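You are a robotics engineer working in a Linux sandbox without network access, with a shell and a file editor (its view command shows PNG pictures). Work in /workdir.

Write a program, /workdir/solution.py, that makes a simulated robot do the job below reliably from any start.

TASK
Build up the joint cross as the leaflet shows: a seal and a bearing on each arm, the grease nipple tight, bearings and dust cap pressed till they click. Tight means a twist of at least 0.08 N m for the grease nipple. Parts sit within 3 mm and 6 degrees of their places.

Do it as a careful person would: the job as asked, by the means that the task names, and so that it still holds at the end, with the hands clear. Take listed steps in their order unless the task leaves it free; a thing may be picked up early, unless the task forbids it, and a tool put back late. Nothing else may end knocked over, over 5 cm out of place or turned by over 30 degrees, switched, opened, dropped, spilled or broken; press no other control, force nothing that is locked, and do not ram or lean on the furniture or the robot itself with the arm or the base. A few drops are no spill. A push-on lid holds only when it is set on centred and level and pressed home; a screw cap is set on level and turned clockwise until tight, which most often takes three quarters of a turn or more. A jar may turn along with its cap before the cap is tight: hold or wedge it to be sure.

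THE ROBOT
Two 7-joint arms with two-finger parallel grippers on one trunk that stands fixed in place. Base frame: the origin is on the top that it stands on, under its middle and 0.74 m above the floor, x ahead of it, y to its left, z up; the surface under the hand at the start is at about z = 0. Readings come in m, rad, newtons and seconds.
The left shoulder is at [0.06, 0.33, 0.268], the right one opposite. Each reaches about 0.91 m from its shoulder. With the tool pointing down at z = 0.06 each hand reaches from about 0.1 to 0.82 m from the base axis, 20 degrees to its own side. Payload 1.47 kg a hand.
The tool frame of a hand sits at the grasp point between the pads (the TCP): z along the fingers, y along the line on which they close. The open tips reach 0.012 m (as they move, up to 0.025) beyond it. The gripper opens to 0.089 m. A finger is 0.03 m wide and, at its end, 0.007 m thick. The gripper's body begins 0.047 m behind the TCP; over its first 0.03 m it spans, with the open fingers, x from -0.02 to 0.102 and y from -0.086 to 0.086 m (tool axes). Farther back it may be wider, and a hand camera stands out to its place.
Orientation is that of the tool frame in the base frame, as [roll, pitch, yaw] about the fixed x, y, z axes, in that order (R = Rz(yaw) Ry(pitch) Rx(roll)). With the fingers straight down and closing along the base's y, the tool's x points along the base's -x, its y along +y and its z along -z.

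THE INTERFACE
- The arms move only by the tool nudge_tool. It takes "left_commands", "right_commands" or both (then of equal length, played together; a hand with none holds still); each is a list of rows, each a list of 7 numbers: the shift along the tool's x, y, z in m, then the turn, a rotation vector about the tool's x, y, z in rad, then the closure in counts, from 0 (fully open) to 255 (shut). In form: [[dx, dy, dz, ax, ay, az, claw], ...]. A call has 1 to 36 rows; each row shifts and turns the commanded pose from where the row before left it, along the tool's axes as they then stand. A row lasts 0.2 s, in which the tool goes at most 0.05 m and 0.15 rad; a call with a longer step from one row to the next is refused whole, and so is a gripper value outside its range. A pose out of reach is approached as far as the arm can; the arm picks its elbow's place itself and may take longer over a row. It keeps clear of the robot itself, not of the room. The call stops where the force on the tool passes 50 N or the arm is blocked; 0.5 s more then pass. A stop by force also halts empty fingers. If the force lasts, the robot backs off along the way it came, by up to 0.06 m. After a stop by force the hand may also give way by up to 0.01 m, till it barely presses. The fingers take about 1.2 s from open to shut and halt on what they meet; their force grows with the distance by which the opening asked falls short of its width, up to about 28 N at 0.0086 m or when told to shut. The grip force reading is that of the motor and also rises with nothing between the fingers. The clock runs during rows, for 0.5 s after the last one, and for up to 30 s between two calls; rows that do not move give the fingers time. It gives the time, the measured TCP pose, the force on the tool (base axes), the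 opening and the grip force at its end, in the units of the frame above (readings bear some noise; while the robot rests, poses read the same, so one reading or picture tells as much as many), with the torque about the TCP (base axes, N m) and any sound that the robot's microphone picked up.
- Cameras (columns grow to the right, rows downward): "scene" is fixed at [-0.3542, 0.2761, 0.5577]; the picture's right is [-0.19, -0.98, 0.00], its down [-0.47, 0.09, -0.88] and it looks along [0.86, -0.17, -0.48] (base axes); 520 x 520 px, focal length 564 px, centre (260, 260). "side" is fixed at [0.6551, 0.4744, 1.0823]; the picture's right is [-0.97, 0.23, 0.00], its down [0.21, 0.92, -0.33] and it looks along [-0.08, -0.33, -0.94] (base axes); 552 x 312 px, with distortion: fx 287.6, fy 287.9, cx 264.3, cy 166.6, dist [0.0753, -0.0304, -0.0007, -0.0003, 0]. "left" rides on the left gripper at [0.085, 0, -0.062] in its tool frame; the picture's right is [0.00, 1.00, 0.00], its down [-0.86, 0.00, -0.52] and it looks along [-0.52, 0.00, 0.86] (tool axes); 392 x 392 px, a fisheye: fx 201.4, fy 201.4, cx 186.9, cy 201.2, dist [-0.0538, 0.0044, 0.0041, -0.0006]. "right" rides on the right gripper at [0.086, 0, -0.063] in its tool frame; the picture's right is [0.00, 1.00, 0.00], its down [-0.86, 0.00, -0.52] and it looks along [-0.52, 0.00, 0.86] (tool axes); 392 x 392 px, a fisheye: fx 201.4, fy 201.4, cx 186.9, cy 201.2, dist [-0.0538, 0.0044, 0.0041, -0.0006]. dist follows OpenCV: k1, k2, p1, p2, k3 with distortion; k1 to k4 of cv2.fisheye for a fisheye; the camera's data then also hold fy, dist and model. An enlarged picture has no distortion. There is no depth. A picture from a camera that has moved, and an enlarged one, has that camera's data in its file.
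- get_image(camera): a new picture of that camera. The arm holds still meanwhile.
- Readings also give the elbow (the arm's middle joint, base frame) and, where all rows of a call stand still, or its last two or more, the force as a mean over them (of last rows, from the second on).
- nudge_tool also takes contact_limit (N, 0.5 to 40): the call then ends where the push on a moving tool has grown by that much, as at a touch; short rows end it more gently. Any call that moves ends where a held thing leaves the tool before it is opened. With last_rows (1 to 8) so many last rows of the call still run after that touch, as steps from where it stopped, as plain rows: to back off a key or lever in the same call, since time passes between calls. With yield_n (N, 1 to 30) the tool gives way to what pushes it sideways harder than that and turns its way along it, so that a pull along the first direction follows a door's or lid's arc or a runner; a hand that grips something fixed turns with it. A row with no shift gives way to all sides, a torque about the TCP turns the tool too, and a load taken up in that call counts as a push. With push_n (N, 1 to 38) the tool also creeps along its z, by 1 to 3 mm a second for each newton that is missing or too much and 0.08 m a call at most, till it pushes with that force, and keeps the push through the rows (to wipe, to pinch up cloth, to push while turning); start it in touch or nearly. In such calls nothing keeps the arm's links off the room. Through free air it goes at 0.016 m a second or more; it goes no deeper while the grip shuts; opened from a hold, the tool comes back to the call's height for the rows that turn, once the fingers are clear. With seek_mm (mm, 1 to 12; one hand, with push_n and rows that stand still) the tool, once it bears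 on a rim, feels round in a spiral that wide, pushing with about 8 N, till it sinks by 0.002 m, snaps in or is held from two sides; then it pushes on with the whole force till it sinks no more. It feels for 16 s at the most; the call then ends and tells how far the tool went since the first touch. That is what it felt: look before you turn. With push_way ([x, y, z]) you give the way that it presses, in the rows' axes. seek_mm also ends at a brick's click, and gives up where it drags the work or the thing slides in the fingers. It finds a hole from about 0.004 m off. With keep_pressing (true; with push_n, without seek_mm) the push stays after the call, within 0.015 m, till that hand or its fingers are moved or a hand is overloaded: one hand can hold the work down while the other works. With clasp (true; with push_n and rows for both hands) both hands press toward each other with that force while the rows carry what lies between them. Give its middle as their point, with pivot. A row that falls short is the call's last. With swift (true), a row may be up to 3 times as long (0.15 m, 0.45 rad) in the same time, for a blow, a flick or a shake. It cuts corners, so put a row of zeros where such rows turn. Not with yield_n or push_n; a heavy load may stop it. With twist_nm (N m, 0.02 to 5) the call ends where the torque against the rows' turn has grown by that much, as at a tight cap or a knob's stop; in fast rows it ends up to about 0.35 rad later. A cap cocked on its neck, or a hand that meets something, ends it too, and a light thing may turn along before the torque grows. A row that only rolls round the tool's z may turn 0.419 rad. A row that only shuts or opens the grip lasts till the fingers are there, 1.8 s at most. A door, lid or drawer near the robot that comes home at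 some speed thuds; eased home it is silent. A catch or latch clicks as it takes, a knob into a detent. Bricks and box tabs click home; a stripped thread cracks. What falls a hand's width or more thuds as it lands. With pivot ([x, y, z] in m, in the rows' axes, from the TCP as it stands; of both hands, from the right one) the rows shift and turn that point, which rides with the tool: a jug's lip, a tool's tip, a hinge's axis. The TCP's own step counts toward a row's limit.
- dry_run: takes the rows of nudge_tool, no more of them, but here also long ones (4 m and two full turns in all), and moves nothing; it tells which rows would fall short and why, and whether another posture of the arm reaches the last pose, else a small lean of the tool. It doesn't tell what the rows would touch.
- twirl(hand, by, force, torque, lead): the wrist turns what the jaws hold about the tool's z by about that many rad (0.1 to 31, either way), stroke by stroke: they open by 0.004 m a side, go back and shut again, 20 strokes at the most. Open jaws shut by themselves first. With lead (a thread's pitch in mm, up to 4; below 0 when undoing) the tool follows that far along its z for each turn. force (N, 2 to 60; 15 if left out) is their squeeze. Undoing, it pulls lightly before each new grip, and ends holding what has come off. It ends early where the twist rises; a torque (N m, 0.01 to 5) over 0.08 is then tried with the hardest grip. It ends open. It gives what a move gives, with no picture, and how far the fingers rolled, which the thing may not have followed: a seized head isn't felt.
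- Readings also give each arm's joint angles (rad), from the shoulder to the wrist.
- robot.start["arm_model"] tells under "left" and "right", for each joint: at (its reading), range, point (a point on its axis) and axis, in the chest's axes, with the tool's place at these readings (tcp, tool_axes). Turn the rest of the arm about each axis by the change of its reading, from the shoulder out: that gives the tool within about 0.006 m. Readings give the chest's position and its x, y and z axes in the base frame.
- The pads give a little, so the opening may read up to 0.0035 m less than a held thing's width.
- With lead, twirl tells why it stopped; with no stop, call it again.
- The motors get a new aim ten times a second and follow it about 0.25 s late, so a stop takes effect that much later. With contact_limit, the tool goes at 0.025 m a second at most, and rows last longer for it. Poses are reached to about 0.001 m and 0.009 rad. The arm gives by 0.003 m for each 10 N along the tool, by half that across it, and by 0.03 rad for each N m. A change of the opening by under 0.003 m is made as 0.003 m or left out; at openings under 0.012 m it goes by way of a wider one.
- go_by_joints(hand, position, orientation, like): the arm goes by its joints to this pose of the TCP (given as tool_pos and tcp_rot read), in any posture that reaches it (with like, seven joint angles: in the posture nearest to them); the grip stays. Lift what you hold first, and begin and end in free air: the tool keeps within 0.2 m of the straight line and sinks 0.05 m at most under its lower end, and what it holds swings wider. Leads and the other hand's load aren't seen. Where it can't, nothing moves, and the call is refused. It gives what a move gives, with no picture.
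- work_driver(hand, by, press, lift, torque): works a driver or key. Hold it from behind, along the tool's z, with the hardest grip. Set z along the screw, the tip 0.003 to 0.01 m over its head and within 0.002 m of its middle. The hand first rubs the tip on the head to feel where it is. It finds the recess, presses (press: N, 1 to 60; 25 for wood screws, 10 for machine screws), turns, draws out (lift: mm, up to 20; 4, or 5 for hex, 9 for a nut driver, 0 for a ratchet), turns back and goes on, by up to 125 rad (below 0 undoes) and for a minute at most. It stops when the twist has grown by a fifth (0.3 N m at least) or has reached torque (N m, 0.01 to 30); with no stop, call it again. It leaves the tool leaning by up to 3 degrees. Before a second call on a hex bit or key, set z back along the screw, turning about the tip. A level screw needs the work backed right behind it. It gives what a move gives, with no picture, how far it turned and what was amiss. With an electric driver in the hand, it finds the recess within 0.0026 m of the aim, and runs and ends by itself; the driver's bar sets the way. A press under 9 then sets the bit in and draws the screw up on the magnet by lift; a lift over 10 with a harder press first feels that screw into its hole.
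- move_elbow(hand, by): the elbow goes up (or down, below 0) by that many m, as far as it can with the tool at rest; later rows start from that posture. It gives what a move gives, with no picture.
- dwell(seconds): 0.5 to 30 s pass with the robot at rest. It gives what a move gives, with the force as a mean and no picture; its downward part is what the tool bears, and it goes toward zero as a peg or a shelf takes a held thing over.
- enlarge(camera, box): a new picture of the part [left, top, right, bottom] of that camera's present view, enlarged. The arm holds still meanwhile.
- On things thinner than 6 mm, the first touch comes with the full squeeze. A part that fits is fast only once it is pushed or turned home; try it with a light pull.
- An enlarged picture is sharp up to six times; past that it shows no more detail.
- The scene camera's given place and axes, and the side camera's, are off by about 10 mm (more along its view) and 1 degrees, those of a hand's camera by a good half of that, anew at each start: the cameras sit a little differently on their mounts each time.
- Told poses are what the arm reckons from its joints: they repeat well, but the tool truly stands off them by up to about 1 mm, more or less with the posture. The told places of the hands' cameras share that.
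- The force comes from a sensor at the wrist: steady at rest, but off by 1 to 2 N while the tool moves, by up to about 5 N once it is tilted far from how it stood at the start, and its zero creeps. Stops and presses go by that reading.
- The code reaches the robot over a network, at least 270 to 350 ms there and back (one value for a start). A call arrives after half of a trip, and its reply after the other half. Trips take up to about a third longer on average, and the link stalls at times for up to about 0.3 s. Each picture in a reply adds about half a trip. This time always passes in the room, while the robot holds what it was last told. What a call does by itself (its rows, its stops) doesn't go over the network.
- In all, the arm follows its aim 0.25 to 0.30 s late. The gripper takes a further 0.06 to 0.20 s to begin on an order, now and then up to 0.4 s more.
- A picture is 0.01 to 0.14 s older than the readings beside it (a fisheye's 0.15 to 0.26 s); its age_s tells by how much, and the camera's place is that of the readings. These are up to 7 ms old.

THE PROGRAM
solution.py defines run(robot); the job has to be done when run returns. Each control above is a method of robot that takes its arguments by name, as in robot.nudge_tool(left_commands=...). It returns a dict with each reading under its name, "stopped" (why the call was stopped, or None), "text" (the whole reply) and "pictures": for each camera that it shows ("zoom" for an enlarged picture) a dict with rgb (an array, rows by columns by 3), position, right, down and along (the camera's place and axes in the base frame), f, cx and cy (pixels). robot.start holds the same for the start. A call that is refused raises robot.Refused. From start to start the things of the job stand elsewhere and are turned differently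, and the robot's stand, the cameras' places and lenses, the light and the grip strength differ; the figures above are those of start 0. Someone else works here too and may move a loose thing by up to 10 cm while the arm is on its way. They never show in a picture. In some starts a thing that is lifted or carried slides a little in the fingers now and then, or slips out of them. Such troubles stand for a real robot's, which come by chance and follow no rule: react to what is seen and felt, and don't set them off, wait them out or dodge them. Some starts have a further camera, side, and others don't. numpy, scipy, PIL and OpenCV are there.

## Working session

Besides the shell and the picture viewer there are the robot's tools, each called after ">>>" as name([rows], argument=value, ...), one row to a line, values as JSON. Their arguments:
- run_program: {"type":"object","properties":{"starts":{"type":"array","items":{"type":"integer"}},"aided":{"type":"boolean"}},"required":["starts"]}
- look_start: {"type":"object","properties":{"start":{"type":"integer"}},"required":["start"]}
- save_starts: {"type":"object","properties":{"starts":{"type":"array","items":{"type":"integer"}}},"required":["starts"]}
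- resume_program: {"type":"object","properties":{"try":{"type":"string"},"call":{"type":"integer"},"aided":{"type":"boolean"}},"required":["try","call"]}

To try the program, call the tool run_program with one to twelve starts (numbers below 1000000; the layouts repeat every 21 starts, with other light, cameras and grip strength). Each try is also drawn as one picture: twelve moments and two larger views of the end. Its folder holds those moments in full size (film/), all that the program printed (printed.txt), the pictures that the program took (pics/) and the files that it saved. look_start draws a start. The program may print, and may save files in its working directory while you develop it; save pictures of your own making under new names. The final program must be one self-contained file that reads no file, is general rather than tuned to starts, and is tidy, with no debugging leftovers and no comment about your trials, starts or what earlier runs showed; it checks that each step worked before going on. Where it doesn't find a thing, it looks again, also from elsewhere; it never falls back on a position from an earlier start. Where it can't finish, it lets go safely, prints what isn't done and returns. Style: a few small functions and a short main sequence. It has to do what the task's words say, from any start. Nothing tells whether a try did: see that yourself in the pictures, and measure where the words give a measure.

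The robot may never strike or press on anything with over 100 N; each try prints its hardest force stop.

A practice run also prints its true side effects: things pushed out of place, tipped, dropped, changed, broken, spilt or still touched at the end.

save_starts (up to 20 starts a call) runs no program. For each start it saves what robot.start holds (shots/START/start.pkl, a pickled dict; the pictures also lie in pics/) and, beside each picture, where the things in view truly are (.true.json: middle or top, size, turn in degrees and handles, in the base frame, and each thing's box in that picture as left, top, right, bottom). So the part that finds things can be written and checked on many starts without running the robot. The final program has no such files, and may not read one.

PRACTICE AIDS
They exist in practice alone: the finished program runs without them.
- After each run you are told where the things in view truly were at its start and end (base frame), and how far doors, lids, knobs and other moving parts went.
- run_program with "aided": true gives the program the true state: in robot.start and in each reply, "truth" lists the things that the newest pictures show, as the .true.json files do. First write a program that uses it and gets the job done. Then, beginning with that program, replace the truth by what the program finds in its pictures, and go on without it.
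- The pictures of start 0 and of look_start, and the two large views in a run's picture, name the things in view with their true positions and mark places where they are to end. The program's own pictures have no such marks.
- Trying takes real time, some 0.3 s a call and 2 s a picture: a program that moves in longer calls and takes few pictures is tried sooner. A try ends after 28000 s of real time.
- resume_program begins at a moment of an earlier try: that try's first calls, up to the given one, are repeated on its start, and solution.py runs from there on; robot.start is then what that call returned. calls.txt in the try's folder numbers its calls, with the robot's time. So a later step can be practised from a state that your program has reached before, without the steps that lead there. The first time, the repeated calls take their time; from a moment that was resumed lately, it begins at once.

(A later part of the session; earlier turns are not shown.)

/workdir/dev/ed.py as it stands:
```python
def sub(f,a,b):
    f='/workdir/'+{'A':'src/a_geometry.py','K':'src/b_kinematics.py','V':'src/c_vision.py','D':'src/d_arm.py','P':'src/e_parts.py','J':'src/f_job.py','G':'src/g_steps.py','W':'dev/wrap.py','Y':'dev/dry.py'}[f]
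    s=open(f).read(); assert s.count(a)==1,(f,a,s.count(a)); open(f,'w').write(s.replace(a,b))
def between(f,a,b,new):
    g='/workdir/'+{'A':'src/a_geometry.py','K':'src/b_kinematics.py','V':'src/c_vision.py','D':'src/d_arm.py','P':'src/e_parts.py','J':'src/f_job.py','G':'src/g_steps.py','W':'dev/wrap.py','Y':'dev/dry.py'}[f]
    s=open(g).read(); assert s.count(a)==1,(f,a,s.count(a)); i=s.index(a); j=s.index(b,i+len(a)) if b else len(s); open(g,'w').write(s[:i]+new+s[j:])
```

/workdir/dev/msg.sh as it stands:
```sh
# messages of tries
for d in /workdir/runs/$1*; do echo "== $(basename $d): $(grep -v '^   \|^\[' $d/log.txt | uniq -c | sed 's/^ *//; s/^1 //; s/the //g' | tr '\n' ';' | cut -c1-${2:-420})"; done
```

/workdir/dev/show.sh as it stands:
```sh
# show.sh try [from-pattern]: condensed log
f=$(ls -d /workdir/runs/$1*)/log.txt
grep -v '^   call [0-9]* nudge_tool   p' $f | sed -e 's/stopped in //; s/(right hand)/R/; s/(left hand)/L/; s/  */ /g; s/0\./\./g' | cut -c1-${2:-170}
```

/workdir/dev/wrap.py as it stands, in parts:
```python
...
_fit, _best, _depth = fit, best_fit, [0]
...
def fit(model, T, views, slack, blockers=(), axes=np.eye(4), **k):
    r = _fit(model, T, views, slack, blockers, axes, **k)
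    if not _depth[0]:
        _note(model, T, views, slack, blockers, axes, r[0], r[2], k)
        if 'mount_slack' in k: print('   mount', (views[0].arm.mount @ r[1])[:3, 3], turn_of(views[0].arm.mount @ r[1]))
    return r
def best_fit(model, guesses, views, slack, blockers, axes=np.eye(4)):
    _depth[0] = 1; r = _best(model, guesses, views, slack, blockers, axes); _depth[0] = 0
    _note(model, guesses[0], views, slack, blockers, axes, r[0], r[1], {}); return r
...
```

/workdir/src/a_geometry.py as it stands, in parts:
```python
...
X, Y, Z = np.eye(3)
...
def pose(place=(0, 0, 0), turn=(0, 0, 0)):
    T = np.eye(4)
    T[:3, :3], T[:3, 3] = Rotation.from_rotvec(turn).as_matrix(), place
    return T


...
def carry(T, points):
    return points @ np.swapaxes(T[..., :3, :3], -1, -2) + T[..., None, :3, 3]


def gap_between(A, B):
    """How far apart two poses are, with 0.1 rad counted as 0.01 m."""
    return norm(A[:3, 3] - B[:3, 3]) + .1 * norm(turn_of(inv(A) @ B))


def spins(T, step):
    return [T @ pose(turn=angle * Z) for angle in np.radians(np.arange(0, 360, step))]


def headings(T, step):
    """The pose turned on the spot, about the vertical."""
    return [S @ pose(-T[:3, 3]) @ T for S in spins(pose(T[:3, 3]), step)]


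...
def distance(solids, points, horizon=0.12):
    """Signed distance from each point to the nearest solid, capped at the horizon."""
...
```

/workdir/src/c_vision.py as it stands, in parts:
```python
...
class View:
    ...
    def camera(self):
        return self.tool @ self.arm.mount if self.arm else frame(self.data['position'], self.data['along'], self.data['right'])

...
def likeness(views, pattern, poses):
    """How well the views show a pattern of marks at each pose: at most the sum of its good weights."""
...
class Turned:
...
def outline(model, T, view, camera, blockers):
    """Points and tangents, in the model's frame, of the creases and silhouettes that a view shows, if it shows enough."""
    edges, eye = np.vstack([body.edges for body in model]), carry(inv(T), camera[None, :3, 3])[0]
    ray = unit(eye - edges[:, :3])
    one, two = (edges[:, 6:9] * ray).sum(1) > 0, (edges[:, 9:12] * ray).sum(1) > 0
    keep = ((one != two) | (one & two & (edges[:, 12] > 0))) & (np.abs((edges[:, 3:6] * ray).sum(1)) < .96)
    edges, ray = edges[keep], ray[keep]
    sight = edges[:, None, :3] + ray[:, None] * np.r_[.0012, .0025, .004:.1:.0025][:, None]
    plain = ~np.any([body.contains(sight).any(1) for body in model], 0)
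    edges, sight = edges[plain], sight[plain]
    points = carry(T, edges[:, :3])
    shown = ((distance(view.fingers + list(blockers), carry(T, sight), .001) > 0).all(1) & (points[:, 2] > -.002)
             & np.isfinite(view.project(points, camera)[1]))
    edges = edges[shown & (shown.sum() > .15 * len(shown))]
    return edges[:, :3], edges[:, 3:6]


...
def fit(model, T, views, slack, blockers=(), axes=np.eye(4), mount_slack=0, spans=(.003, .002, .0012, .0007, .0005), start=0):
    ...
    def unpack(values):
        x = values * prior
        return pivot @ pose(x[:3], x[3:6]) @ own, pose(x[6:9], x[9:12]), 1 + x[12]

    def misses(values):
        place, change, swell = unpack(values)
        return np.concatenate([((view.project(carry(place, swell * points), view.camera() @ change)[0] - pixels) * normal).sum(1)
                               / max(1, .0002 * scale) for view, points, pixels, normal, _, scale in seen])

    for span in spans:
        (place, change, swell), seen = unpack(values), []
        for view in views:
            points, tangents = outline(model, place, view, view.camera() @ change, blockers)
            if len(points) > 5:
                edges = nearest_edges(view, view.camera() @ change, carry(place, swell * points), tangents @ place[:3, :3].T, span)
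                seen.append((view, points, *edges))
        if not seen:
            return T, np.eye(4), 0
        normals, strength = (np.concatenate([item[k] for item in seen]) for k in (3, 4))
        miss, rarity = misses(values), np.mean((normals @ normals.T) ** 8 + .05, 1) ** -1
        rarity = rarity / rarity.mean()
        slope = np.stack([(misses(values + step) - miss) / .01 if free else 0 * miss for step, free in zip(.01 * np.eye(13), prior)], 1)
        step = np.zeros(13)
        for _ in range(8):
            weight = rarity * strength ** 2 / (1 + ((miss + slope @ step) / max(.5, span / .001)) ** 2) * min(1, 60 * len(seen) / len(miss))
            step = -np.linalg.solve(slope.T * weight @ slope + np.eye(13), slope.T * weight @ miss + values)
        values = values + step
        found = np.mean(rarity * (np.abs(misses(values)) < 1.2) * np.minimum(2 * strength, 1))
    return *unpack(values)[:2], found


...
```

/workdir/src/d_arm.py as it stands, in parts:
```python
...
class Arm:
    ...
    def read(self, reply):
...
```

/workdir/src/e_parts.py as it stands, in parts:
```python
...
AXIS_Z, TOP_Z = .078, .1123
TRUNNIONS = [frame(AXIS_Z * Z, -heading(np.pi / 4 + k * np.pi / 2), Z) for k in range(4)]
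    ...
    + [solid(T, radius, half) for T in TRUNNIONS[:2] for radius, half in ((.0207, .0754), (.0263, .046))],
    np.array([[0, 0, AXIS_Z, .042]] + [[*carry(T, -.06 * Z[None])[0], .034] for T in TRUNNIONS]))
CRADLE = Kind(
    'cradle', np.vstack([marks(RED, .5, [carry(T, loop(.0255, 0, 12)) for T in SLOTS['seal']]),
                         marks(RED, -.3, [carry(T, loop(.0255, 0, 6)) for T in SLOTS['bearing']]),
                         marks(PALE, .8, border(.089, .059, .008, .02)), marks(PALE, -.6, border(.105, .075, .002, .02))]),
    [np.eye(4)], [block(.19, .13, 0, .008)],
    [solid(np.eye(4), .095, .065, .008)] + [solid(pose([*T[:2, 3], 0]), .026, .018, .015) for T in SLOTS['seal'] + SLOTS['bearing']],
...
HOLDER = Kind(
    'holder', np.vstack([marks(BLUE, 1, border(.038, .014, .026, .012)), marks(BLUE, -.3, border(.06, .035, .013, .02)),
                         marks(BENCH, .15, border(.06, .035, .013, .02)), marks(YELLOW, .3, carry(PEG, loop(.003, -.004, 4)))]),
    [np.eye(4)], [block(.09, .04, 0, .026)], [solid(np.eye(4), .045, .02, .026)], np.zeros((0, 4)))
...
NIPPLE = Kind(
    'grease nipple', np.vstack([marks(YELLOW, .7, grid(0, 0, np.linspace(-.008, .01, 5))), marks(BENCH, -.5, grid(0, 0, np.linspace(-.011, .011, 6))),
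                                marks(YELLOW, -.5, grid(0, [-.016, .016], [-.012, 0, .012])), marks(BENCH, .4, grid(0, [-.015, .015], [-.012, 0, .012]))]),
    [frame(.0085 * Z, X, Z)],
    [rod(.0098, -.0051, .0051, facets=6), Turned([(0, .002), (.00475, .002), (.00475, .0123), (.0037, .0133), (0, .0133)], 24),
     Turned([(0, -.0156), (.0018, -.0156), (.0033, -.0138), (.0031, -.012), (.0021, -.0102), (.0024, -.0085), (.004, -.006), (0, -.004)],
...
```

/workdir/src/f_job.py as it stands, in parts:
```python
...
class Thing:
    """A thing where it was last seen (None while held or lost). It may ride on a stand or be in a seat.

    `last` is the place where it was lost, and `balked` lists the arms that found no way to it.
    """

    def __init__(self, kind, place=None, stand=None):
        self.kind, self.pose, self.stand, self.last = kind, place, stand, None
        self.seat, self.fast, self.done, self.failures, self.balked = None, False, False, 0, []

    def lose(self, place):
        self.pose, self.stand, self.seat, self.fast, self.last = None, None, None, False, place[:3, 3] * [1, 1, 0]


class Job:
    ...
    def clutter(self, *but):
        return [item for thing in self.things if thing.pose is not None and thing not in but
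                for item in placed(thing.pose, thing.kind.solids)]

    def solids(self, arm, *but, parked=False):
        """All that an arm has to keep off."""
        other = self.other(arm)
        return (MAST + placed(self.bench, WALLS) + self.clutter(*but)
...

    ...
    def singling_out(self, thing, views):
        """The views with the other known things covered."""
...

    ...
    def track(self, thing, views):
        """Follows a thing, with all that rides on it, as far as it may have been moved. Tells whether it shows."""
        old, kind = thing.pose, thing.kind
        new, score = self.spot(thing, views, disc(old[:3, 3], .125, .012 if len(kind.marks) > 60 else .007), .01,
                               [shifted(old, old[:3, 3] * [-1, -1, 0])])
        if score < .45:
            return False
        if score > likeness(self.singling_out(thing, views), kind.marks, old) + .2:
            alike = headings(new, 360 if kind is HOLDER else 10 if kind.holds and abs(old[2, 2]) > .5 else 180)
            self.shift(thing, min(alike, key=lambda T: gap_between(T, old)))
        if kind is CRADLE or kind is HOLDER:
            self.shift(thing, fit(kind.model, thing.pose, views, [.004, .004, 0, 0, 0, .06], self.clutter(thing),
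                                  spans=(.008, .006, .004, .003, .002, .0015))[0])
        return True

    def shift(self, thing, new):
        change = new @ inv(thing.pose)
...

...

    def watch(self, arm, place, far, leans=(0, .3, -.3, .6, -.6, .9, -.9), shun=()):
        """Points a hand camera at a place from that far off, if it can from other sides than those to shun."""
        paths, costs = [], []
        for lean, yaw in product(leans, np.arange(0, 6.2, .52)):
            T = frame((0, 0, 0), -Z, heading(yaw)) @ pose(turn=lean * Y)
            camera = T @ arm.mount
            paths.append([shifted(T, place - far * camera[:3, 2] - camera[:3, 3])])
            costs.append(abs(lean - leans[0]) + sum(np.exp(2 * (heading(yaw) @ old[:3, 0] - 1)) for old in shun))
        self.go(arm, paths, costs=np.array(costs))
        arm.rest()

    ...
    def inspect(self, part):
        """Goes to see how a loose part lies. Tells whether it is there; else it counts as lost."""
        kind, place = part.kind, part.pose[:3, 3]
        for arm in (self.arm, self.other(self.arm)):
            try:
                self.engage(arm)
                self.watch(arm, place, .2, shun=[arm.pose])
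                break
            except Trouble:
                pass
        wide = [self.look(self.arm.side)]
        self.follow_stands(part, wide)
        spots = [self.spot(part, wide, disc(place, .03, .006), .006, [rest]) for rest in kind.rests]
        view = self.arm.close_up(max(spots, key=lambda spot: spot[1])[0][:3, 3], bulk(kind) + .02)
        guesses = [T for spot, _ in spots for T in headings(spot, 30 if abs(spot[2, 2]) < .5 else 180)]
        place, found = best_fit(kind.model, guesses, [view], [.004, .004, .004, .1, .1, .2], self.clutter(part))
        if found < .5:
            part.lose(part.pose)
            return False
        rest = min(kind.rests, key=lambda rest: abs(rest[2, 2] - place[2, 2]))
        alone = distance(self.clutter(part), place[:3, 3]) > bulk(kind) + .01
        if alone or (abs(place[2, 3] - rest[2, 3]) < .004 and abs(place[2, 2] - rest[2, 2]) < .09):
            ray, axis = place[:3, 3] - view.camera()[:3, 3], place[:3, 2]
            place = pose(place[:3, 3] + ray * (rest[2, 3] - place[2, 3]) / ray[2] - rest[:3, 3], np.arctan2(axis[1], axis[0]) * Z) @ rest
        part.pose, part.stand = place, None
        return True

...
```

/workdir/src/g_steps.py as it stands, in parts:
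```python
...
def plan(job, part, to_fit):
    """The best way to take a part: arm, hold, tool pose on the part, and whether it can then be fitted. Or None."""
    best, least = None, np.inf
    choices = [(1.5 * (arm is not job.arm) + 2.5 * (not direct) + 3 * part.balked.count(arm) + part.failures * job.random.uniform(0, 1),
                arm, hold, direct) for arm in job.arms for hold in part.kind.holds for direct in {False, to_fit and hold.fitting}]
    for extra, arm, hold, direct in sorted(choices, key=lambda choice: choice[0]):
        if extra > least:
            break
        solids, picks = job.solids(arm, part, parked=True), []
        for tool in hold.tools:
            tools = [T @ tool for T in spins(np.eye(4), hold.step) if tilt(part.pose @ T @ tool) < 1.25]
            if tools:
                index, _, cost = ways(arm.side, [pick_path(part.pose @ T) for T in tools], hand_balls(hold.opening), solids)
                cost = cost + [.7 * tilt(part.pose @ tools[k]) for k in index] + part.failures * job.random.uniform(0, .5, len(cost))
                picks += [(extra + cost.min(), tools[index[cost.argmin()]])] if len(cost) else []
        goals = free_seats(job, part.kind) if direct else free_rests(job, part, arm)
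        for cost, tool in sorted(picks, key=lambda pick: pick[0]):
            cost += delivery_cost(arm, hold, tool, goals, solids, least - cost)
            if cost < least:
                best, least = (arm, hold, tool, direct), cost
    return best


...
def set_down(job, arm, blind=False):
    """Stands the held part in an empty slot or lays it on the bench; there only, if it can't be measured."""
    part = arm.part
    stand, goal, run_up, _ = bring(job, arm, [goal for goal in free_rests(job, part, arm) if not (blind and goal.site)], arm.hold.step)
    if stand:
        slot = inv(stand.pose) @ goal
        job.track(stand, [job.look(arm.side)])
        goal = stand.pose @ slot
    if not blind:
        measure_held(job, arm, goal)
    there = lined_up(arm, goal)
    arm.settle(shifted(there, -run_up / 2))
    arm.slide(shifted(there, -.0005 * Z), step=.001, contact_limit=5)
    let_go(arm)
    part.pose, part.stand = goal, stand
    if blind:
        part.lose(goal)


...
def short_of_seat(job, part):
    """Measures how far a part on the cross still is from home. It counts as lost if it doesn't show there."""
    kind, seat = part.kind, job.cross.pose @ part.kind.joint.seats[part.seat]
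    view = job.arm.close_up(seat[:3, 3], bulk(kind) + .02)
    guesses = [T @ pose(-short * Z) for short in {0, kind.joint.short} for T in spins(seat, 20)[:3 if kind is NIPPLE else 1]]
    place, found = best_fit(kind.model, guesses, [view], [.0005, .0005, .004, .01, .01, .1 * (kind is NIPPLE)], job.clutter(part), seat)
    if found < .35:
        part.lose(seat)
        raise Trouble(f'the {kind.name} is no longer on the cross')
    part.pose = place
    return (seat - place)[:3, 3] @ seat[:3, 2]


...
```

```bash
cd /workdir; sh dev/msg.sh 019; sh dev/show.sh 019_start21 130 | head -90
```

```text
== 019_start21: END calls 430 t 879.6 cpu 40;
== 019_start23: grease nipple is nowhere to be seen;END calls 497 t 994.9 cpu 57;
== 019_start26: grease nipple cannot be carried on;grease nipple cannot be held for fitting;END calls 628 t 1283.3 cpu 69;
== 019_start32: END calls 442 t 870.3 cpu 44;
 spot leaflet .84 [ .563 -.319 . ] x [-1. .02 . ] z [. . 1.]
 spot cross .83 [.373 .041 . ] x [.01 1. . ] z [. . 1.]
 spot cradle .76 [ .6 -.077 . ] x [-.95 -.31 . ] z [. . 1.]
 spot cradle .64 [.847 .182 . ] x [-.99 -.15 . ] z [. . 1.]
 spot cross .75 [.373 .046 . ] x [ 1. -.03 . ] z [. . 1.]
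 #0 calibrate cross found .17 at [.3698 .0444 .0013] moved [-3.6 2.9 1.3] turn [. . .02] 
 mount [ .0888 .0001 -.0583] [-.4199 -.4071 1.5234]
 #0 calibrate cross found .86 at [.3698 .0447 .0005] moved [ . .3 -.8] turn [ . . -.009] 
 mount [ .091 -.0011 -.055 ] [-.4362 -.4118 1.5329]
 spot holder 1.21 [.148 .053 . ] x [-1. .07 . ] z [. . 1.]
[25 t52] clear_away ====
 spot grease nipple .30 [.079 .031 .009] x [. . 1.] z [-.64 -.77 . ]
 spot grease nipple .71 [.14 .013 .009] x [. . 1.] z [-.79 .62 . ]
 spot holder 1.37 [.142 .051 . ] x [-.99 .12 . ] z [. . 1.]
 #1 track holder found .44 at [.1397 .05 . ] moved [-2.2 -.6 . ] turn [ . . -.009] 
 spot grease nipple .88 [.134 .02 .008] x [. . 1.] z [.98 .18 . ]
 #2 inspect grease nipple found .71 at [.1364 .018 .0096] moved [ 2.2 -2.4 1.1] turn [.006 .002 2.771] truth-fit [ 2.6 . -.6]
[35 t68] mount ==== seal
 spot cradle 1.09 [ .589 -.075 . ] x [-.96 -.26 . ] z [. . 1.]
 #3 track cradle found .62 at [ .5919 -.0742 . ] moved [2.7 .8 . ] turn [. . .055] 
 #4 sight seal found .99 at [ .5315 -.0521 .037 ] moved [-.4 -.1 . ] turn [. . .007] truth-fit [.5 1.1 . ]
[41 t78] take left seal hold 0 tilt 0
[46 t91] put_on w .0099
 #5 measure_held seal found 1.00 at [ .4357 -.0214 .0764] moved [ .4 -.2 .9] turn [ .002 -.019 -.009] truth-fit [ .3 .4 -.4]
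 #6 put_on cross found .72 at [ .3698 .0445 -.0001] moved [ . -.2 -.1] turn [ . . -.] 
[62 t117] push_home 
 #7 short_of_seat seal found .79 at [.4063 .0082 .0779] moved [-.1 -.2 -.6] turn [-.001 .011 -. ] truth-fit [-.3 .8 -.9]
[81 t146] mount ==== seal
 spot cradle .84 [ .591 -.075 . ] x [-.96 -.26 . ] z [. . 1.]
 #8 track cradle found .54 at [ .5915 -.0742 . ] moved [-.4 -.1 . ] turn [. . .009] 
 #9 sight seal found .99 at [ .6263 -.0201 .037 ] moved [.5 .1 . ] turn [ . . -.005] truth-fit [.7 .1 . ]
[86 t153] take left seal hold 0 tilt 0
[90 t165] put_on w .0099
 #10 measure_held seal found 1.00 at [.4356 .111 .075 ] moved [ .2 -.1 2.1] turn [-. -.014 -.005] truth-fit [-.6 1. -. ]
 #11 put_on cross found .75 at [ .3701 .0446 -.0001] moved [ .4 -.1 -.1] turn [ . . -.] 
[105 t190] push_home 
 #12 short_of_seat seal found .81 at [.4065 .0811 .0779] moved [-.1 -.4 -.7] turn [-.001 .011 -. ] truth-fit [-.5 -.1 .1]
[124 t219] mount ==== seal
 spot cradle 1.07 [.833 .182 . ] x [-.99 -.1 . ] z [. . 1.]
 #13 track cradle found .56 at [.836 .1836 . ] moved [3. 2. .] turn [. . .05] 
 #14 sight seal found .91 at [.7803 .2151 .037 ] moved [-.1 -.3 . ] turn [ . . -.] truth-fit [-.3 -.1 . ]
[129 t225] take left seal hold 0 tilt 15
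[133 t236] put_on w .0099
 #15 measure_held seal found 1.00 at [ .3047 -.0211 .0758] moved [-.8 -.2 2.2] turn [-.002 -.003 -.004] truth-fit [-.7 .1 -.8]
 #16 put_on cross found .77 at [.3696 .0451 . ] moved [-.2 .4 . ] turn [ . . -.] 
[152 t267] push_home 
 #17 short_of_seat seal found .82 at [.3333 .0079 .0778] moved [-.2 . -.9] turn [ .002 .013 -. ] truth-fit [ .7 1.1 -.8]
[172 t296] mount ==== seal
 spot cradle .80 [.838 .181 . ] x [-.98 -.19 . ] z [. . 1.]
 #18 track cradle found .61 at [.8353 .1821 . ] moved [-.6 -1.5 . ] turn [ . . -.002] 
 #19 sight seal found .93 at [.8786 .23 .037 ] moved [-. .7 . ] turn [. . .009] truth-fit [.4 1. . ]
[179 t306] take left seal hold 0 tilt 30
[184 t320] put_on w .0099
 #20 measure_held seal found 1.00 at [.3039 .1112 .0781] moved [ .4 -.1 -.3] turn [-.006 -.021 -. ] truth-fit [ .1 -.2 -.1]
 #21 put_on cross found .71 at [ .3696 .0449 -.0001] moved [-.2 .2 -.1] turn [ . . -.] 
[202 t352] push_home 
 #22 short_of_seat seal found .80 at [.3344 .0803 .0779] moved [-.1 -.4 .8] turn [ .003 .002 -. ] truth-fit [-.4 .7 -.9]
[221 t380] mount ==== bearing
 spot cradle .69 [ .592 -.071 . ] x [.95 .31 . ] z [. . 1.]
 #23 track cradle found .59 at [ .591 -.0735 . ] moved [-.5 .7 . ] turn [ . . -.005] 
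 #24 sight bearing found .61 at [ .5551 -.1229 .0378] moved [ .2 -.2 . ] turn [ . . -.028] truth-fit [-.1 .9 .2]
[227 t390] take left bearing hold 0 tilt 0
[231 t402] put_on w .0607
 #25 measure_held bearing found .86 at [ .2976 -.0281 .0768] moved [-.8 -. .5] turn [-. -.02 .005] truth-fit [.4 1.1 .2]
 #26 put_on cross found .71 at [ .3694 .045 -.0001] moved [-.4 .3 -.1] turn [ . . -.] 
 call 245 nudge_tool {'heard': 'snap'} p [ .3203 -.0048 .0927] F [-14.7, -15.5, -4.8] w .0605
 #27 short_of_seat bearing found .78 at [ .3206 -.0045 .0782] moved [ .2 -.3 .4] turn [ .001 -.006 . ] truth-fit [-.6 -.5 -.2]
[249 t430] mount ==== bearing
 spot cradle .74 [ .593 -.074 . ] x [.94 .35 . ] z [. . 1.]
 #28 track cradle found .58 at [ .5907 -.0736 . ] moved [-.3 -.1 . ] turn [ . . -.002] 
 #29 sight bearing found .58 at [ .6497 -.0914 .0378] moved [ .4 -.5 . ] turn [. . .016] truth-fit [.3 .4 .2]
[254 t436] take left bearing hold 0 tilt 14
[258 t449] put_on w .0600
 #30 measure_held bearing found .92 at [.2975 .1167 .0772] moved [-.2 -.2 .5] turn [ . .017 -.002] truth-fit [ .5 -.7 -.2]
 #31 put_on cross found .00 at [.3698 .0447 . ] moved [. . .] turn [ . . -.] 
 call 277 nudge_tool {'heard': 'snap'} p [.3218 .0928 .0923] F [-17.0, 16.5, .0] w .06
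 #32 short_of_seat bearing found .86 at [.3212 .0938 .0783] moved [ .3 -.6 .9] turn [-.002 -.007 . ] truth-fit [-1.2 1.2 -.3]
[281 t485] mount ==== bearing
 spot cradle .65 [.838 .184 . ] x [-.99 -.16 . ] z [. . 1.]
 #33 track cradle found .58 at [.8349 .1835 . ] moved [-.4 1.4 . ] turn [. . .005] 
 #34 sight bearing found .66 at [.7917 .1407 .0378] moved [ .6 -.3 . ] turn [ . . -.023] truth-fit [.3 .3 .2]
[287 t493] take left bearing hold 0 tilt 15
[291 t506] put_on w .0600
 #35 measure_held bearing found .83 at [ .4424 -.0276 .0776] moved [-1.1 -.1 .5] turn [ . -.016 -.001] truth-fit [-.4 1.6 .4]
 #36 put_on cross found .83 at [ .3696 .0441 -. ] moved [-.2 -.6 -. ] turn [ . . -.] 
 call 307 nudge_tool {'heard': 'snap'} p [ .422 -.0022 .0921] F [18.2, -17.4, -9.7] w .0596
 #37 short_of_seat bearing found .82 at [ .4186 -.0042 .0783] moved [ .3 -.3 .9] turn [ . -.003 . ] truth-fit [ 1.4 -.8 -.3]
[311 t537] mount ==== bearing
 spot cradle .69 [.837 .184 . ] x [.99 .16 . ] z [. . 1.]
 #38 track cradle found .61 at [.8352 .1828 . ] moved [ .2 -.7 . ] turn [ . . -.001] 
```

```bash
cd /workdir && sh dev/show.sh 019_start23 140 | sed -n '9,45p'; echo ======; sh dev/show.sh 019_start26 150 | awk '/mount ==== grease/{f=1} f' | grep -v 'spot holder\|track holder\|spot cradle\|track cradle' | head -70
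```

```text
 mount [ .0818 -.0037 -.051 ] [-.4355 -.4294 1.5187]
 spot holder 1.28 [.08 .127 . ] x [-1. .02 . ] z [. . 1.]
[23 t56] clear_away ====
 spot grease nipple .77 [.157 .065 .008] x [. . 1.] z [.79 .61 . ]
 spot holder 1.17 [.094 .129 . ] x [-1. -.06 . ] z [. . 1.]
 #1 track holder found .40 at [.0984 .1279 . ] moved [ 4. -.7 . ] turn [ . . -.058] 
 spot grease nipple .20 [.151 .047 .008] x [. . 1.] z [-.07 -1. . ]
 #2 inspect grease nipple found .21 at [.1607 .0512 .002 ] moved [ 9.3 4.1 -6.5] turn [-.181 -.129 -1.579] truth-fit [-1.7 15.8 7. ]
 spot grease nipple .30 [.036 .118 .009] x [. . 1.] z [ 1. -.01 . ]
 spot grease nipple .46 [.027 .117 .008] x [. . 1.] z [-.99 .15 . ]
 spot grease nipple .55 [.045 .12 .008] x [. . 1.] z [.31 .95 . ]
 spot grease nipple .56 [.045 .137 .008] x [. . 1.] z [ .53 -.85 . ]
 spot grease nipple .53 [.05 .124 .008] x [. . 1.] z [-.67 -.74 . ]
 spot grease nipple .31 [.55 .025 .008] x [. . 1.] z [-.95 -.32 . ]
 spot grease nipple .41 [.074 .119 .008] x [. . 1.] z [ .85 -.52 . ]
 spot grease nipple .31 [.904 .033 .009] x [. . 1.] z [-.99 .11 . ]
 spot grease nipple .25 [ .828 -.068 .009] x [. . 1.] z [ .72 -.7 . ]
 spot grease nipple .31 [.923 .02 .008] x [. . 1.] z [1. .03 . ]
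 spot grease nipple .26 [ .898 -.049 .008] x [. . 1.] z [-.74 .67 . ]
the grease nipple is nowhere to be seen
[70 t148] recover !!!!
[72 t153] clear_away ====
 spot grease nipple .78 [.16 .069 .009] x [. . 1.] z [-.98 -.21 . ]
 spot holder 1.15 [.094 .129 . ] x [-1. -.04 . ] z [. . 1.]
 #3 track holder found .37 at [.0988 .1276 . ] moved [ 4.9 -1. . ] turn [ . . -.056] 
 spot grease nipple .20 [.154 .039 .008] x [. . 1.] z [ .2 -.98 . ]
 #4 inspect grease nipple found .15 at [.1558 .0526 .0015] moved [ 2.2 13.2 -7. ] turn [-.213 -.002 1.62 ] truth-fit [ 3.2 14.4 7.5]
 spot grease nipple .55 [.032 .133 .008] x [. . 1.] z [ .66 -.75 . ]
 spot grease nipple .64 [.041 .117 .008] x [. . 1.] z [-.37 -.93 . ]
 spot holder 1.41 [.085 .125 . ] x [-1. .03 . ] z [. . 1.]
 #5 track holder found .61 at [.0813 .1279 . ] moved [-3.7 2.4 . ] turn [. . .023] 
 spot grease nipple .26 [.047 .141 .008] x [. . 1.] z [ .96 -.27 . ]
 #6 inspect grease nipple found .67 at [.0465 .1398 .0069] moved [-.2 -1.5 -1.6] turn [-.018 .028 1.131] truth-fit [112.5 -72.8 2.1]
[93 t187] mount ==== seal
 spot cradle 1.06 [.492 .068 . ] x [-.93 -.36 . ] z [. . 1.]
 #7 track cradle found .56 at [.4922 .0636 . ] moved [-.1 -4.4 . ] turn [. . .001] 
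 #8 sight seal found .69 at [.4306 .0833 .037 ] moved [-.5 .6 . ] turn [. . .043] truth-fit [ .4 -1.3 -. ]
======
[359 t630] mount ==== grease nipple
 spot grease nipple 1.07 [.091 .04 .008] x [. . 1.] z [-.95 -.31 . ]
 #44 sight grease nipple found .88 at [.0898 .0391 .0085] moved [-.3 -.2 . ] turn [ . . -.003] truth-fit [-.8 -.1 .5]
[366 t639] take left grease nipple hold 1 tilt 11
[370 t651] set_down w .0196
 #45 measure_held grease nipple found .71 at [ .1387 -.1377 .0382] moved [ . . -.3] turn [-.002 .003 -. ] truth-fit [-1.7 -1.3 -.2]
 spot grease nipple 1.07 [ .14 -.137 .008] x [. . 1.] z [.49 .87 . ]
 #46 sight grease nipple found .93 at [ .1384 -.1378 .0085] moved [-.2 -.2 . ] turn [. . .005] truth-fit [-.4 -1.2 .5]
[383 t676] take left grease nipple hold 2 tilt 14
[388 t690] set_down w .0288
 #47 measure_held grease nipple found .86 at [ .1397 -.1374 .0391] moved [ .7 -1. -.3] turn [-.007 .004 .006] truth-fit [-.7 -.6 -1.1]
 spot grease nipple 1.07 [ .14 -.137 .008] x [. . 1.] z [.71 .71 . ]
 #48 sight grease nipple found .94 at [ .1389 -.1372 .0085] moved [.2 .4 . ] turn [. . .007] truth-fit [-.9 -.8 .5]
[400 t712] take left grease nipple hold 2 tilt 14
[406 t727] set_down w .0288
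 #49 measure_held grease nipple found .90 at [ .1402 -.1372 .0394] moved [ .6 -1. -.3] turn [-.002 .002 -.002] truth-fit [-1.2 -.8 -.4]
 spot grease nipple 1.07 [ .14 -.137 .008] x [. . 1.] z [.71 .71 . ]
 #50 sight grease nipple found .90 at [ .1389 -.1375 .0085] moved [.2 .1 . ] turn [. . .007] truth-fit [-.9 -1.5 .5]
[418 t749] take left grease nipple hold 2 tilt 14
 call 424 nudge_tool row 9 L: the held thing left the to p [ .1378 -.1371 .1006] F [-.1, -.2, -.3] w .0
[424 t764] set_down w .0000
the grease nipple cannot be carried on
[424 t764] recover !!!!
[426 t768] mount ==== grease nipple
 spot grease nipple .93 [ .079 -.2 .008] x [. . 1.] z [-.76 -.65 . ]
 spot grease nipple 1.07 [ .073 -.2 .008] x [. . 1.] z [.46 .89 . ]
 #51 inspect grease nipple found .76 at [ .0755 -.2007 .0093] moved [ 2.2 -.4 .8] turn [-.004 .005 -.29 ] truth-fit [-1.5 -2.3 -.3]
 spot grease nipple 1.07 [ .076 -.2 .008] x [. . 1.] z [.86 .5 . ]
 #52 sight grease nipple found .80 at [ .075 -.2015 .0085] moved [-. . .] turn [. . .002] truth-fit [-1. -1.5 .5]
[440 t789] take left grease nipple hold 1 tilt 34
[444 t801] set_down w .0196
 #53 measure_held grease nipple found .77 at [ .1383 -.1376 .0389] moved [-. . -.1] turn [ .001 .006 -.001] truth-fit [-1.3 -1.4 .1]
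 spot grease nipple 1.07 [ .14 -.137 .008] x [. . 1.] z [.49 .87 . ]
 #54 sight grease nipple found .81 at [ .1384 -.1374 .0085] moved [-.3 .1 . ] turn [. . .004] truth-fit [-1.4 -.6 .5]
[456 t826] take left grease nipple hold 1 tilt 11
[462 t841] set_down w .0196
 #55 measure_held grease nipple found .76 at [ .2186 -.1381 .0381] moved [ .4 . -. ] turn [ .001 -.01 -.001] truth-fit [-.6 -.9 -.1]
 spot grease nipple 1.07 [ .219 -.142 .008] x [. . 1.] z [-.74 -.68 . ]
 #56 sight grease nipple found .91 at [ .2192 -.1394 .0085] moved [ .5 -1.1 . ] turn [ . . -.009] truth-fit [-.2 -.6 .5]
[476 t867] take left grease nipple hold 2 tilt 0
[480 t880] set_down w .0288
 #57 measure_held grease nipple found .87 at [ .219 -.1369 .0385] moved [ .6 1.1 -.3] turn [ .005 -.001 .004] truth-fit [ . -1.1 -.5]
 call 485 nudge_tool row 16 L: changed by as much as was p [ .2252 -.1466 .0291] F [-.3, -.4, .3] w .0288
 spot grease nipple 1.07 [ .219 -.137 .008] x [. . 1.] z [.66 .75 . ]
 #58 sight grease nipple found .90 at [ .2189 -.1389 .0085] moved [ .2 -.6 . ] turn [ . . -.001] truth-fit [-.9 -1.1 .5]
[492 t902] take left grease nipple hold 2 tilt 0
[498 t916] set_down w .0288
 #59 measure_held grease nipple found .89 at [ .2195 -.1367 .039 ] moved [ .3 1.1 -.7] turn [ .01 -.002 .006] truth-fit [-.5 -1.3 -1. ]
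 call 505 nudge_tool row 17 L: changed by as much as was p [ .2247 -.146 .0287] F [-.3, -.3, .6] w .0288
the grease nipple cannot be held for fitting
[507 t935] recover !!!!
[509 t940] mount ==== grease nipple
 spot grease nipple 1.07 [ .22 -.137 .008] x [. . 1.] z [.49 .87 . ]
 #60 sight grease nipple found .96 at [ .2189 -.1384 .0085] moved [ .2 -.1 . ] turn [. . .] truth-fit [-.9 -.6 .5]
[514 t946] take left grease nipple hold 2 tilt 5
[518 t958] set_down w .0288
 #61 measure_held grease nipple found .87 at [ .2189 -.137 .0401] moved [ .7 1.1 -.5] turn [ .005 -. .002] truth-fit [ .1 -1. -1.1]
 spot grease nipple 1.07 [ .22 -.137 .008] x [. . 1.] z [.49 .87 . ]
 #62 sight grease nipple found .78 at [ .2194 -.1384 .0085] moved [ .7 -.1 . ] turn [. . .01] truth-fit [-.4 -.6 .5]
[532 t983] take left grease nipple hold 0 tilt 5
[536 t996] set_down w .0196
 #63 measure_held grease nipple found .73 at [ .219 -.1384 .0389] moved [-.4 -. .3] turn [ .003 -.021 . ] truth-fit [-. -1.6 .1]
 spot grease nipple 1.07 [ .221 -.137 .008] x [. . 1.] z [.08 1. . ]
 #64 sight grease nipple found .90 at [ .2189 -.1375 .0085] moved [.2 .8 . ] turn [. . .003] truth-fit [ .1 -1.5 .5]
[550 t1024] take left grease nipple hold 2 tilt 0
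[556 t1040] set_down w .0288
 #65 measure_held grease nipple found .91 at [ .2186 -.1372 .04 ] moved [-.3 -.9 -1.6] turn [-. -.004 -.001] truth-fit [-.6 -.8 -1. ]
 call 561 nudge_tool row 16 L: changed by as much as was p [ .209 -.139 .0281] F [-.5, -.1, .2] w .0288
 spot grease nipple 1.07 [ .22 -.137 .008] x [. . 1.] z [. 1. .]
 #66 sight grease nipple found .75 at [ .2182 -.1381 .0085] moved [-.5 .2 . ] turn [. . .007] truth-fit [-.2 -.9 .5]
```

```bash
cd /workdir && sh dev/show.sh 019_start26 150 | awk '/^\[550/{f=1} f' | grep -v 'spot \|track \|sight' | tail -n +4| head -40; cat dev/ov.py | head -40; python3 dev/ov.py 019_start23 1 2 4 6
```

```text
 call 561 nudge_tool row 16 L: changed by as much as was p [ .209 -.139 .0281] F [-.5, -.1, .2] w .0288
[568 t1063] take left grease nipple hold 0 tilt 5
[574 t1081] put_on w .0196
 #67 measure_held grease nipple found .79 at [.369 .0454 .138 ] moved [-1.2 -. .7] turn [-. -.035 -.001] truth-fit [. .6 2. ]
 #68 put_on cross found .79 at [ .3704 .0447 -. ] moved [ .5 -.4 -. ] turn [ . . -.] 
[588 t1106] screw_tight 
 #69 short_of_seat grease nipple found .60 at [.3702 .045 .1213] moved [ .3 .1 -3.8] turn [ .003 -.006 .726] truth-fit [-.2 -. 1.7]
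 call 596 twirl {'fingers rolled': 16.005, 'strokes': 7} p [.3703 .0449 .1414] F [-.8, -.4, -.2] w .0288
 call 597 twirl the twist at the wrist rose to the torque ask {'fingers rolled': 8.57, 'strokes': 5} p [.3694 .0449 .1391] F [-.7, -.1, -.2] w .026
 #70 short_of_seat grease nipple found .57 at [.3702 .045 .1175] moved [.3 .1 . ] turn [-.001 -.003 .713] truth-fit [-.2 -. 1.5]
[600 t1231] mount ==== dust cap
[605 t1239] take left dust cap hold 0 tilt 0
[611 t1254] put_on w .0140
 #73 measure_held dust cap found .89 at [.3698 .0448 .1529] moved [.2 . .5] turn [ .006 -.003 -. ] truth-fit [.2 .2 .1]
 #74 put_on cross found .00 at [.3698 .0451 . ] moved [. . .] turn [ . . -.] 
 call 620 nudge_tool {'heard': 'snap'} p [.37 .045 .1527] F [-3.3, 3.3, 1.2] w .014
 #75 short_of_seat dust cap found .89 at [.3701 .0449 .1312] moved [ .3 .2 -. ] turn [ .002 -.001 . ] truth-fit [-.1 .1 -.2]
END calls 628 t 1283.3 cpu 69
# ov.py run idx... : overlays of logged fits
exec(open('/workdir/dev/lib.py').read())
L=log(sys.argv[1]); ims=[]
for i in map(int,sys.argv[2:]):
    e=L[i]
    for v in unlog(e)[:6]:
        m=model_of(e); im=overlay(v,[(m,e['R'])],420/max(v.size),e['blockers']); cv2.putText(im,'%d %.2f'%(i,e['found']),(4,16),0,.55,(0,255,255),1); ims.append(im)
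sheet(ims,min(3,len(ims)))
```

View /workdir/dev/t.png

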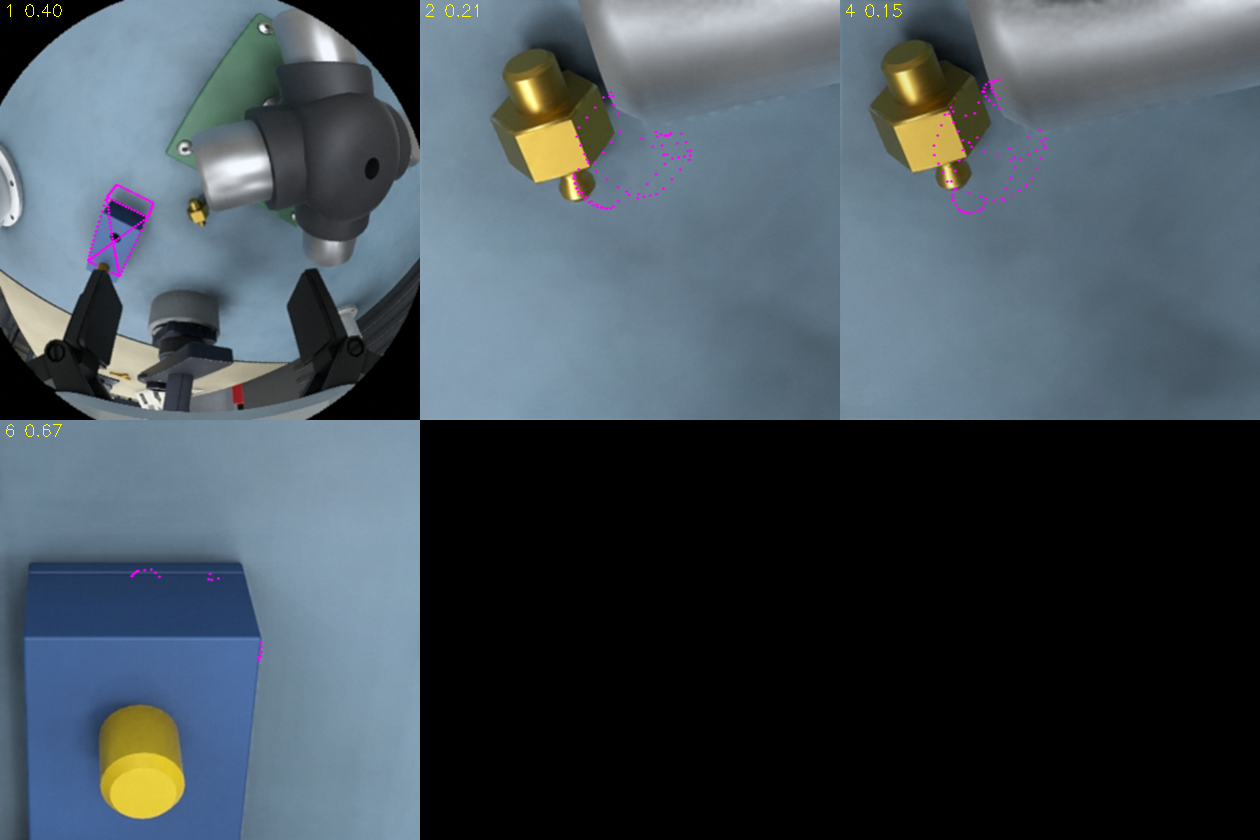

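```bash
cd /workdir && python3 - <<'E'
exec(open('dev/ed.py').read())
# visibility share
sub('V','''    """Points and tangents, in the model's frame, of the creases and silhouettes that a view shows, if it shows enough."""''','''    """The creases and silhouettes that a view shows: points and tangents in the model's frame, and their share."""''')
sub('V','''    edges = edges[shown & (shown.sum() > .15 * len(shown))]
    return edges[:, :3], edges[:, 3:6]''','''    return edges[shown, :3], edges[shown, 3:6], shown.sum() / max(len(shown), 1)''')
sub('V','''        (place, change, swell), seen = unpack(values), []
        for view in views:
            points, tangents = outline(model, place, view, view.camera() @ change, blockers)
            if len(points) > 5:''','''        (place, change, swell), seen, shown = unpack(values), [], 0
        for view in views:
            points, tangents, share = outline(model, place, view, view.camera() @ change, blockers)
            if len(points) > 5 and share > .1:
                shown = max(shown, min(share / .35, 1))''')
sub('V',"found = np.mean(rarity *","found = shown * np.mean(rarity *")
between('V','def best_fit','\n\n\n# ----' if 0 else None,'''def best_fit(model, guesses, views, slack, blockers, axes=np.eye(4), scatters=(0, .7, .7, 1, 1, 1.5, 1.5, 2, 2, 3)):
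    """The best fit from several guesses, tried from further off if none is good: pose and share found."""
    random, fits = np.random.default_rng(0), []
    for scatter in scatters:
        fits += [fit(model, T, views, slack, blockers, axes, start=scatter * random.normal(size=6))[::2] for T in guesses]
        if max(found for _, found in fits) > .78:
            break
    return max(fits, key=lambda item: item[1])
''')
sub('P',"""np.array([[0, 0, AXIS_Z, .042]] + [[*carry(T, -.06 * Z[None])[0], .034] for T in TRUNNIONS]))""",
"""np.array([[0, 0, AXIS_Z, .04]] + [[*carry(T, -out * Z[None])[0], .022] for T in TRUNNIONS for out in (.045, .063)]))""")
between('J',"        if score > likeness(self.singling_out","        return True\n\n    def shift",'''        if score < likeness(self.singling_out(thing, views), kind.marks, old) + .2:
            new = old
        alike = headings(new, 360 if kind is HOLDER else 10 if kind.holds and abs(old[2, 2]) > .5 else 180)
        new = min(alike, key=lambda T: gap_between(T, old))
        if kind is CRADLE or kind is HOLDER:
            fitted, _, found = max((fit(kind.model, T, views, [.004, .004, 0, 0, 0, .06], self.clutter(thing),
                                        spans=(.008, .006, .004, .003, .002, .0015)) for T in (old, new)), key=lambda item: item[2])
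            new = fitted if found > .45 else new if gap_between(old, new) > .025 else old
        self.shift(thing, new)
''')
sub('J','''    def watch(self, arm, place, far, leans=(0, .3, -.3, .6, -.6, .9, -.9), shun=()):
        """Points a hand camera at a place from that far off, if it can from other sides than those to shun."""
        paths, costs = [], []
''','''    def watch(self, arm, place, far, leans=(0, .3, -.3, .6, -.6, .9, -.9), shun=(), past=()):
        """Points a hand camera at a place from that far off: if it can, not from the sides to shun, and past some solids."""
        paths, costs = [], []
''')
sub('J',"""            costs.append(abs(lean - leans[0]) + sum(""","""            free = distance(past, place - np.outer(np.arange(.03, .15, .01), camera[:3, 2]), .03).min()
            costs.append(abs(lean - leans[0]) - 60 * free + sum(""")
sub('J',"self.watch(arm, place, .2, shun=[arm.pose])","self.watch(arm, place, .2, shun=[arm.pose], past=self.clutter(part))")
sub('J','''    `last` is the place where it was lost, and `balked` lists the arms that found no way to it.''','''    `last` is the place where it was lost, `balked` lists the arms that found no way to it, and `handy`
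    tells that it has been set down to be taken up anew.''')
sub('J',"self.seat, self.fast, self.done, self.failures, self.balked = None, False, False, 0, []","self.seat, self.failures, self.balked = None, 0, []\n        self.fast = self.done = self.handy = False")
sub('J',"        self.pose, self.stand, self.seat, self.fast, self.last = None, None, None, False, place[:3, 3] * [1, 1, 0]","        self.pose = self.stand = self.seat = None\n        self.fast, self.handy, self.last = False, False, place[:3, 3] * [1, 1, 0]")
sub('G',"""    best, least = None, np.inf
    choices = [(1.5 * (arm is not job.arm) + 2.5 * (not direct) +""","""    best, least, detour = None, np.inf, 9 if part.handy else 2.5
    choices = [(1.5 * (arm is not job.arm) + detour * (not direct) +""")
sub('G',"    part.pose, part.stand = goal, stand\n","    part.pose, part.stand, part.handy = goal, stand, True\n")
sub('G',"""    guesses = [T @ pose(-short * Z) for short in {0, kind.joint.short} for T in spins(seat, 20)[:3 if kind is NIPPLE else 1]]
    place, found = best_fit(kind.model, guesses, [view], [.0005, .0005, .004, .01, .01, .1 * (kind is NIPPLE)], job.clutter(part), seat)
""","""    guesses = [T @ pose(-short * Z) for short in np.arange(0, kind.joint.short + .007, .003)
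               for T in spins(seat, 20)[:3 if kind is NIPPLE else 1]]
    place, found = best_fit(kind.model, guesses, [view], [.0005, .0005, .003, .01, .01, .1 * (kind is NIPPLE)], job.clutter(part), seat, [0])
""")
sub('W',"""def best_fit(model, guesses, views, slack, blockers, axes=np.eye(4)):
    _depth[0] = 1; r = _best(model, guesses, views, slack, blockers, axes)""","""def best_fit(model, guesses, views, slack, blockers, axes=np.eye(4), *a):
    _depth[0] = 1; r = _best(model, guesses, views, slack, blockers, axes, *a)""")
E
grep -n "outline(" dev/*.py | head; cat dev/lib.py; cat dev/h2.py
```

```text
dev/dims.py:17:            P,t=outline(model,T,v,v.camera(),blockers); idx=cdist(P,E[:,:3]).argmin(1)
dev/lib.py:22:        P,_=outline(model,T,view,view.camera(),blockers)
import glob,pickle,json,sys,time

for _f in sorted(glob.glob('/workdir/src/[a-x]_*.py')): exec(compile(open(_f).read(),_f,'exec'))
np.set_printoptions(precision=4,suppress=True,linewidth=170)
def load(s): return pickle.load(open(f'/workdir/shots/{s}/start.pkl','rb'))
def things(s):
    d={}
    for f in sorted(glob.glob(f'/workdir/shots/{s}/pics/*.true.json')):
        for t in json.load(open(f))['things']: d[(t['name'],tuple(t['centre']))]=t
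    return list(d.values())
def sheet(ims,n,size=None,out='/workdir/dev/t.png'):
    if size: ims=[cv2.resize(i,None,fx=size/max(i.shape[:2]),fy=size/max(i.shape[:2]),interpolation=cv2.INTER_AREA) for i in ims]
    h=max(i.shape[0] for i in ims); w=max(i.shape[1] for i in ims)
    ims=[np.pad(i,((0,h-i.shape[0]),(0,w-i.shape[1]),(0,0))) for i in ims]
    while len(ims)%n: ims.append(ims[0]*0)
    cv2.imwrite(out,np.vstack([np.hstack(ims[i:i+n]) for i in range(0,len(ims),n)]))
class Dummy:
    def __init__(s,T,w,mount): s.pose,s.width,s.mount=T,w,mount
def overlay(view,items,scale=1.,blockers=()):
    im=cv2.resize(view.data['rgb'][:,:,::-1],None,fx=scale,fy=scale,interpolation=cv2.INTER_CUBIC)
    for model,T in items:
        P,_=outline(model,T,view,view.camera(),blockers)
        for u in (view.project(carry(T,P))[0]+.5)*scale-.5: cv2.circle(im,tuple(int(round(a*16)) for a in u),12,(255,0,255),-1,cv2.LINE_AA,4)
    return im
M0=pose([0.0942,-0.0051,-0.0759],[-0.4326,-0.4093,1.5238])
PAL=np.array([(200,170,120),(255,0,0),(0,200,0),(0,0,255),(0,255,255),(255,255,255),(70,0,70),(0,120,200)],'f4')
def classim(v):
    c=v.colours(); k=c.argmax(-1); m=c.max(-1)[...,None]
    im=(PAL[k]*m+(1-m)*110)
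    im[v.depth<9]*=.5
    return im.astype('u1')
class R0:
    def __init__(s,n): s.start=load(n)
def unlog(e):
    V=[]
    for p in e['views']:
        v=View(p['data']); v.fingers=p['fingers']
        if p['tool'] is not None: v.arm=Dummy(p['tool'],0,p['mount']); v.tool=p['tool']
        if p['depth'] is not None: v.depth=p['depth'].astype('f4')
        V.append(v)
    return V
def model_of(e): return {k.name:k for k in (SEAL,BEARING,NIPPLE,CAP,CROSS,CRADLE,HOLDER)}[e['name']].model
def log(r): return pickle.load(open(glob.glob(f'/workdir/runs/{r}*/log.pkl')[0],'rb'))
exec(open('/workdir/dev/st.py').read().split("if __name__")[0])
E=[e for e in entries('018') if e['name']=='seal' and not e['run'].endswith('26')]
SWELL=.006
r=float(sys.argv[1]); M=[Turned([(.0224, -.005), (r, -.005), (r, .005), (.0224, .005)])]
for fn in ('measure_held','sight','short_of_seat'):
    S=[e for e in E if e['fn']==fn and e['n']<2 and (fn!='sight' or e['T'][2,3]>.03)][:50]
    b=[];f=[]
    for e in S:
        sl=[.003,.0003,.003,.01,.04,.01] if fn=='measure_held' else e['slack']
        R,found=best_fit(M,[e['T']],unlog(e),sl,e['blockers'],e['axes']); b.append((e['truth']-R[:3,3])@e['axes'][:3,:3]*1000); f.append(found)
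    b=np.array(b); print(r,fn,len(S),'med',np.median(b,0).round(1),'std',b.std(0).round(2),'max',np.abs(b).max(0).round(1),'found',np.percentile(f,[0,10,50]).round(2))
```

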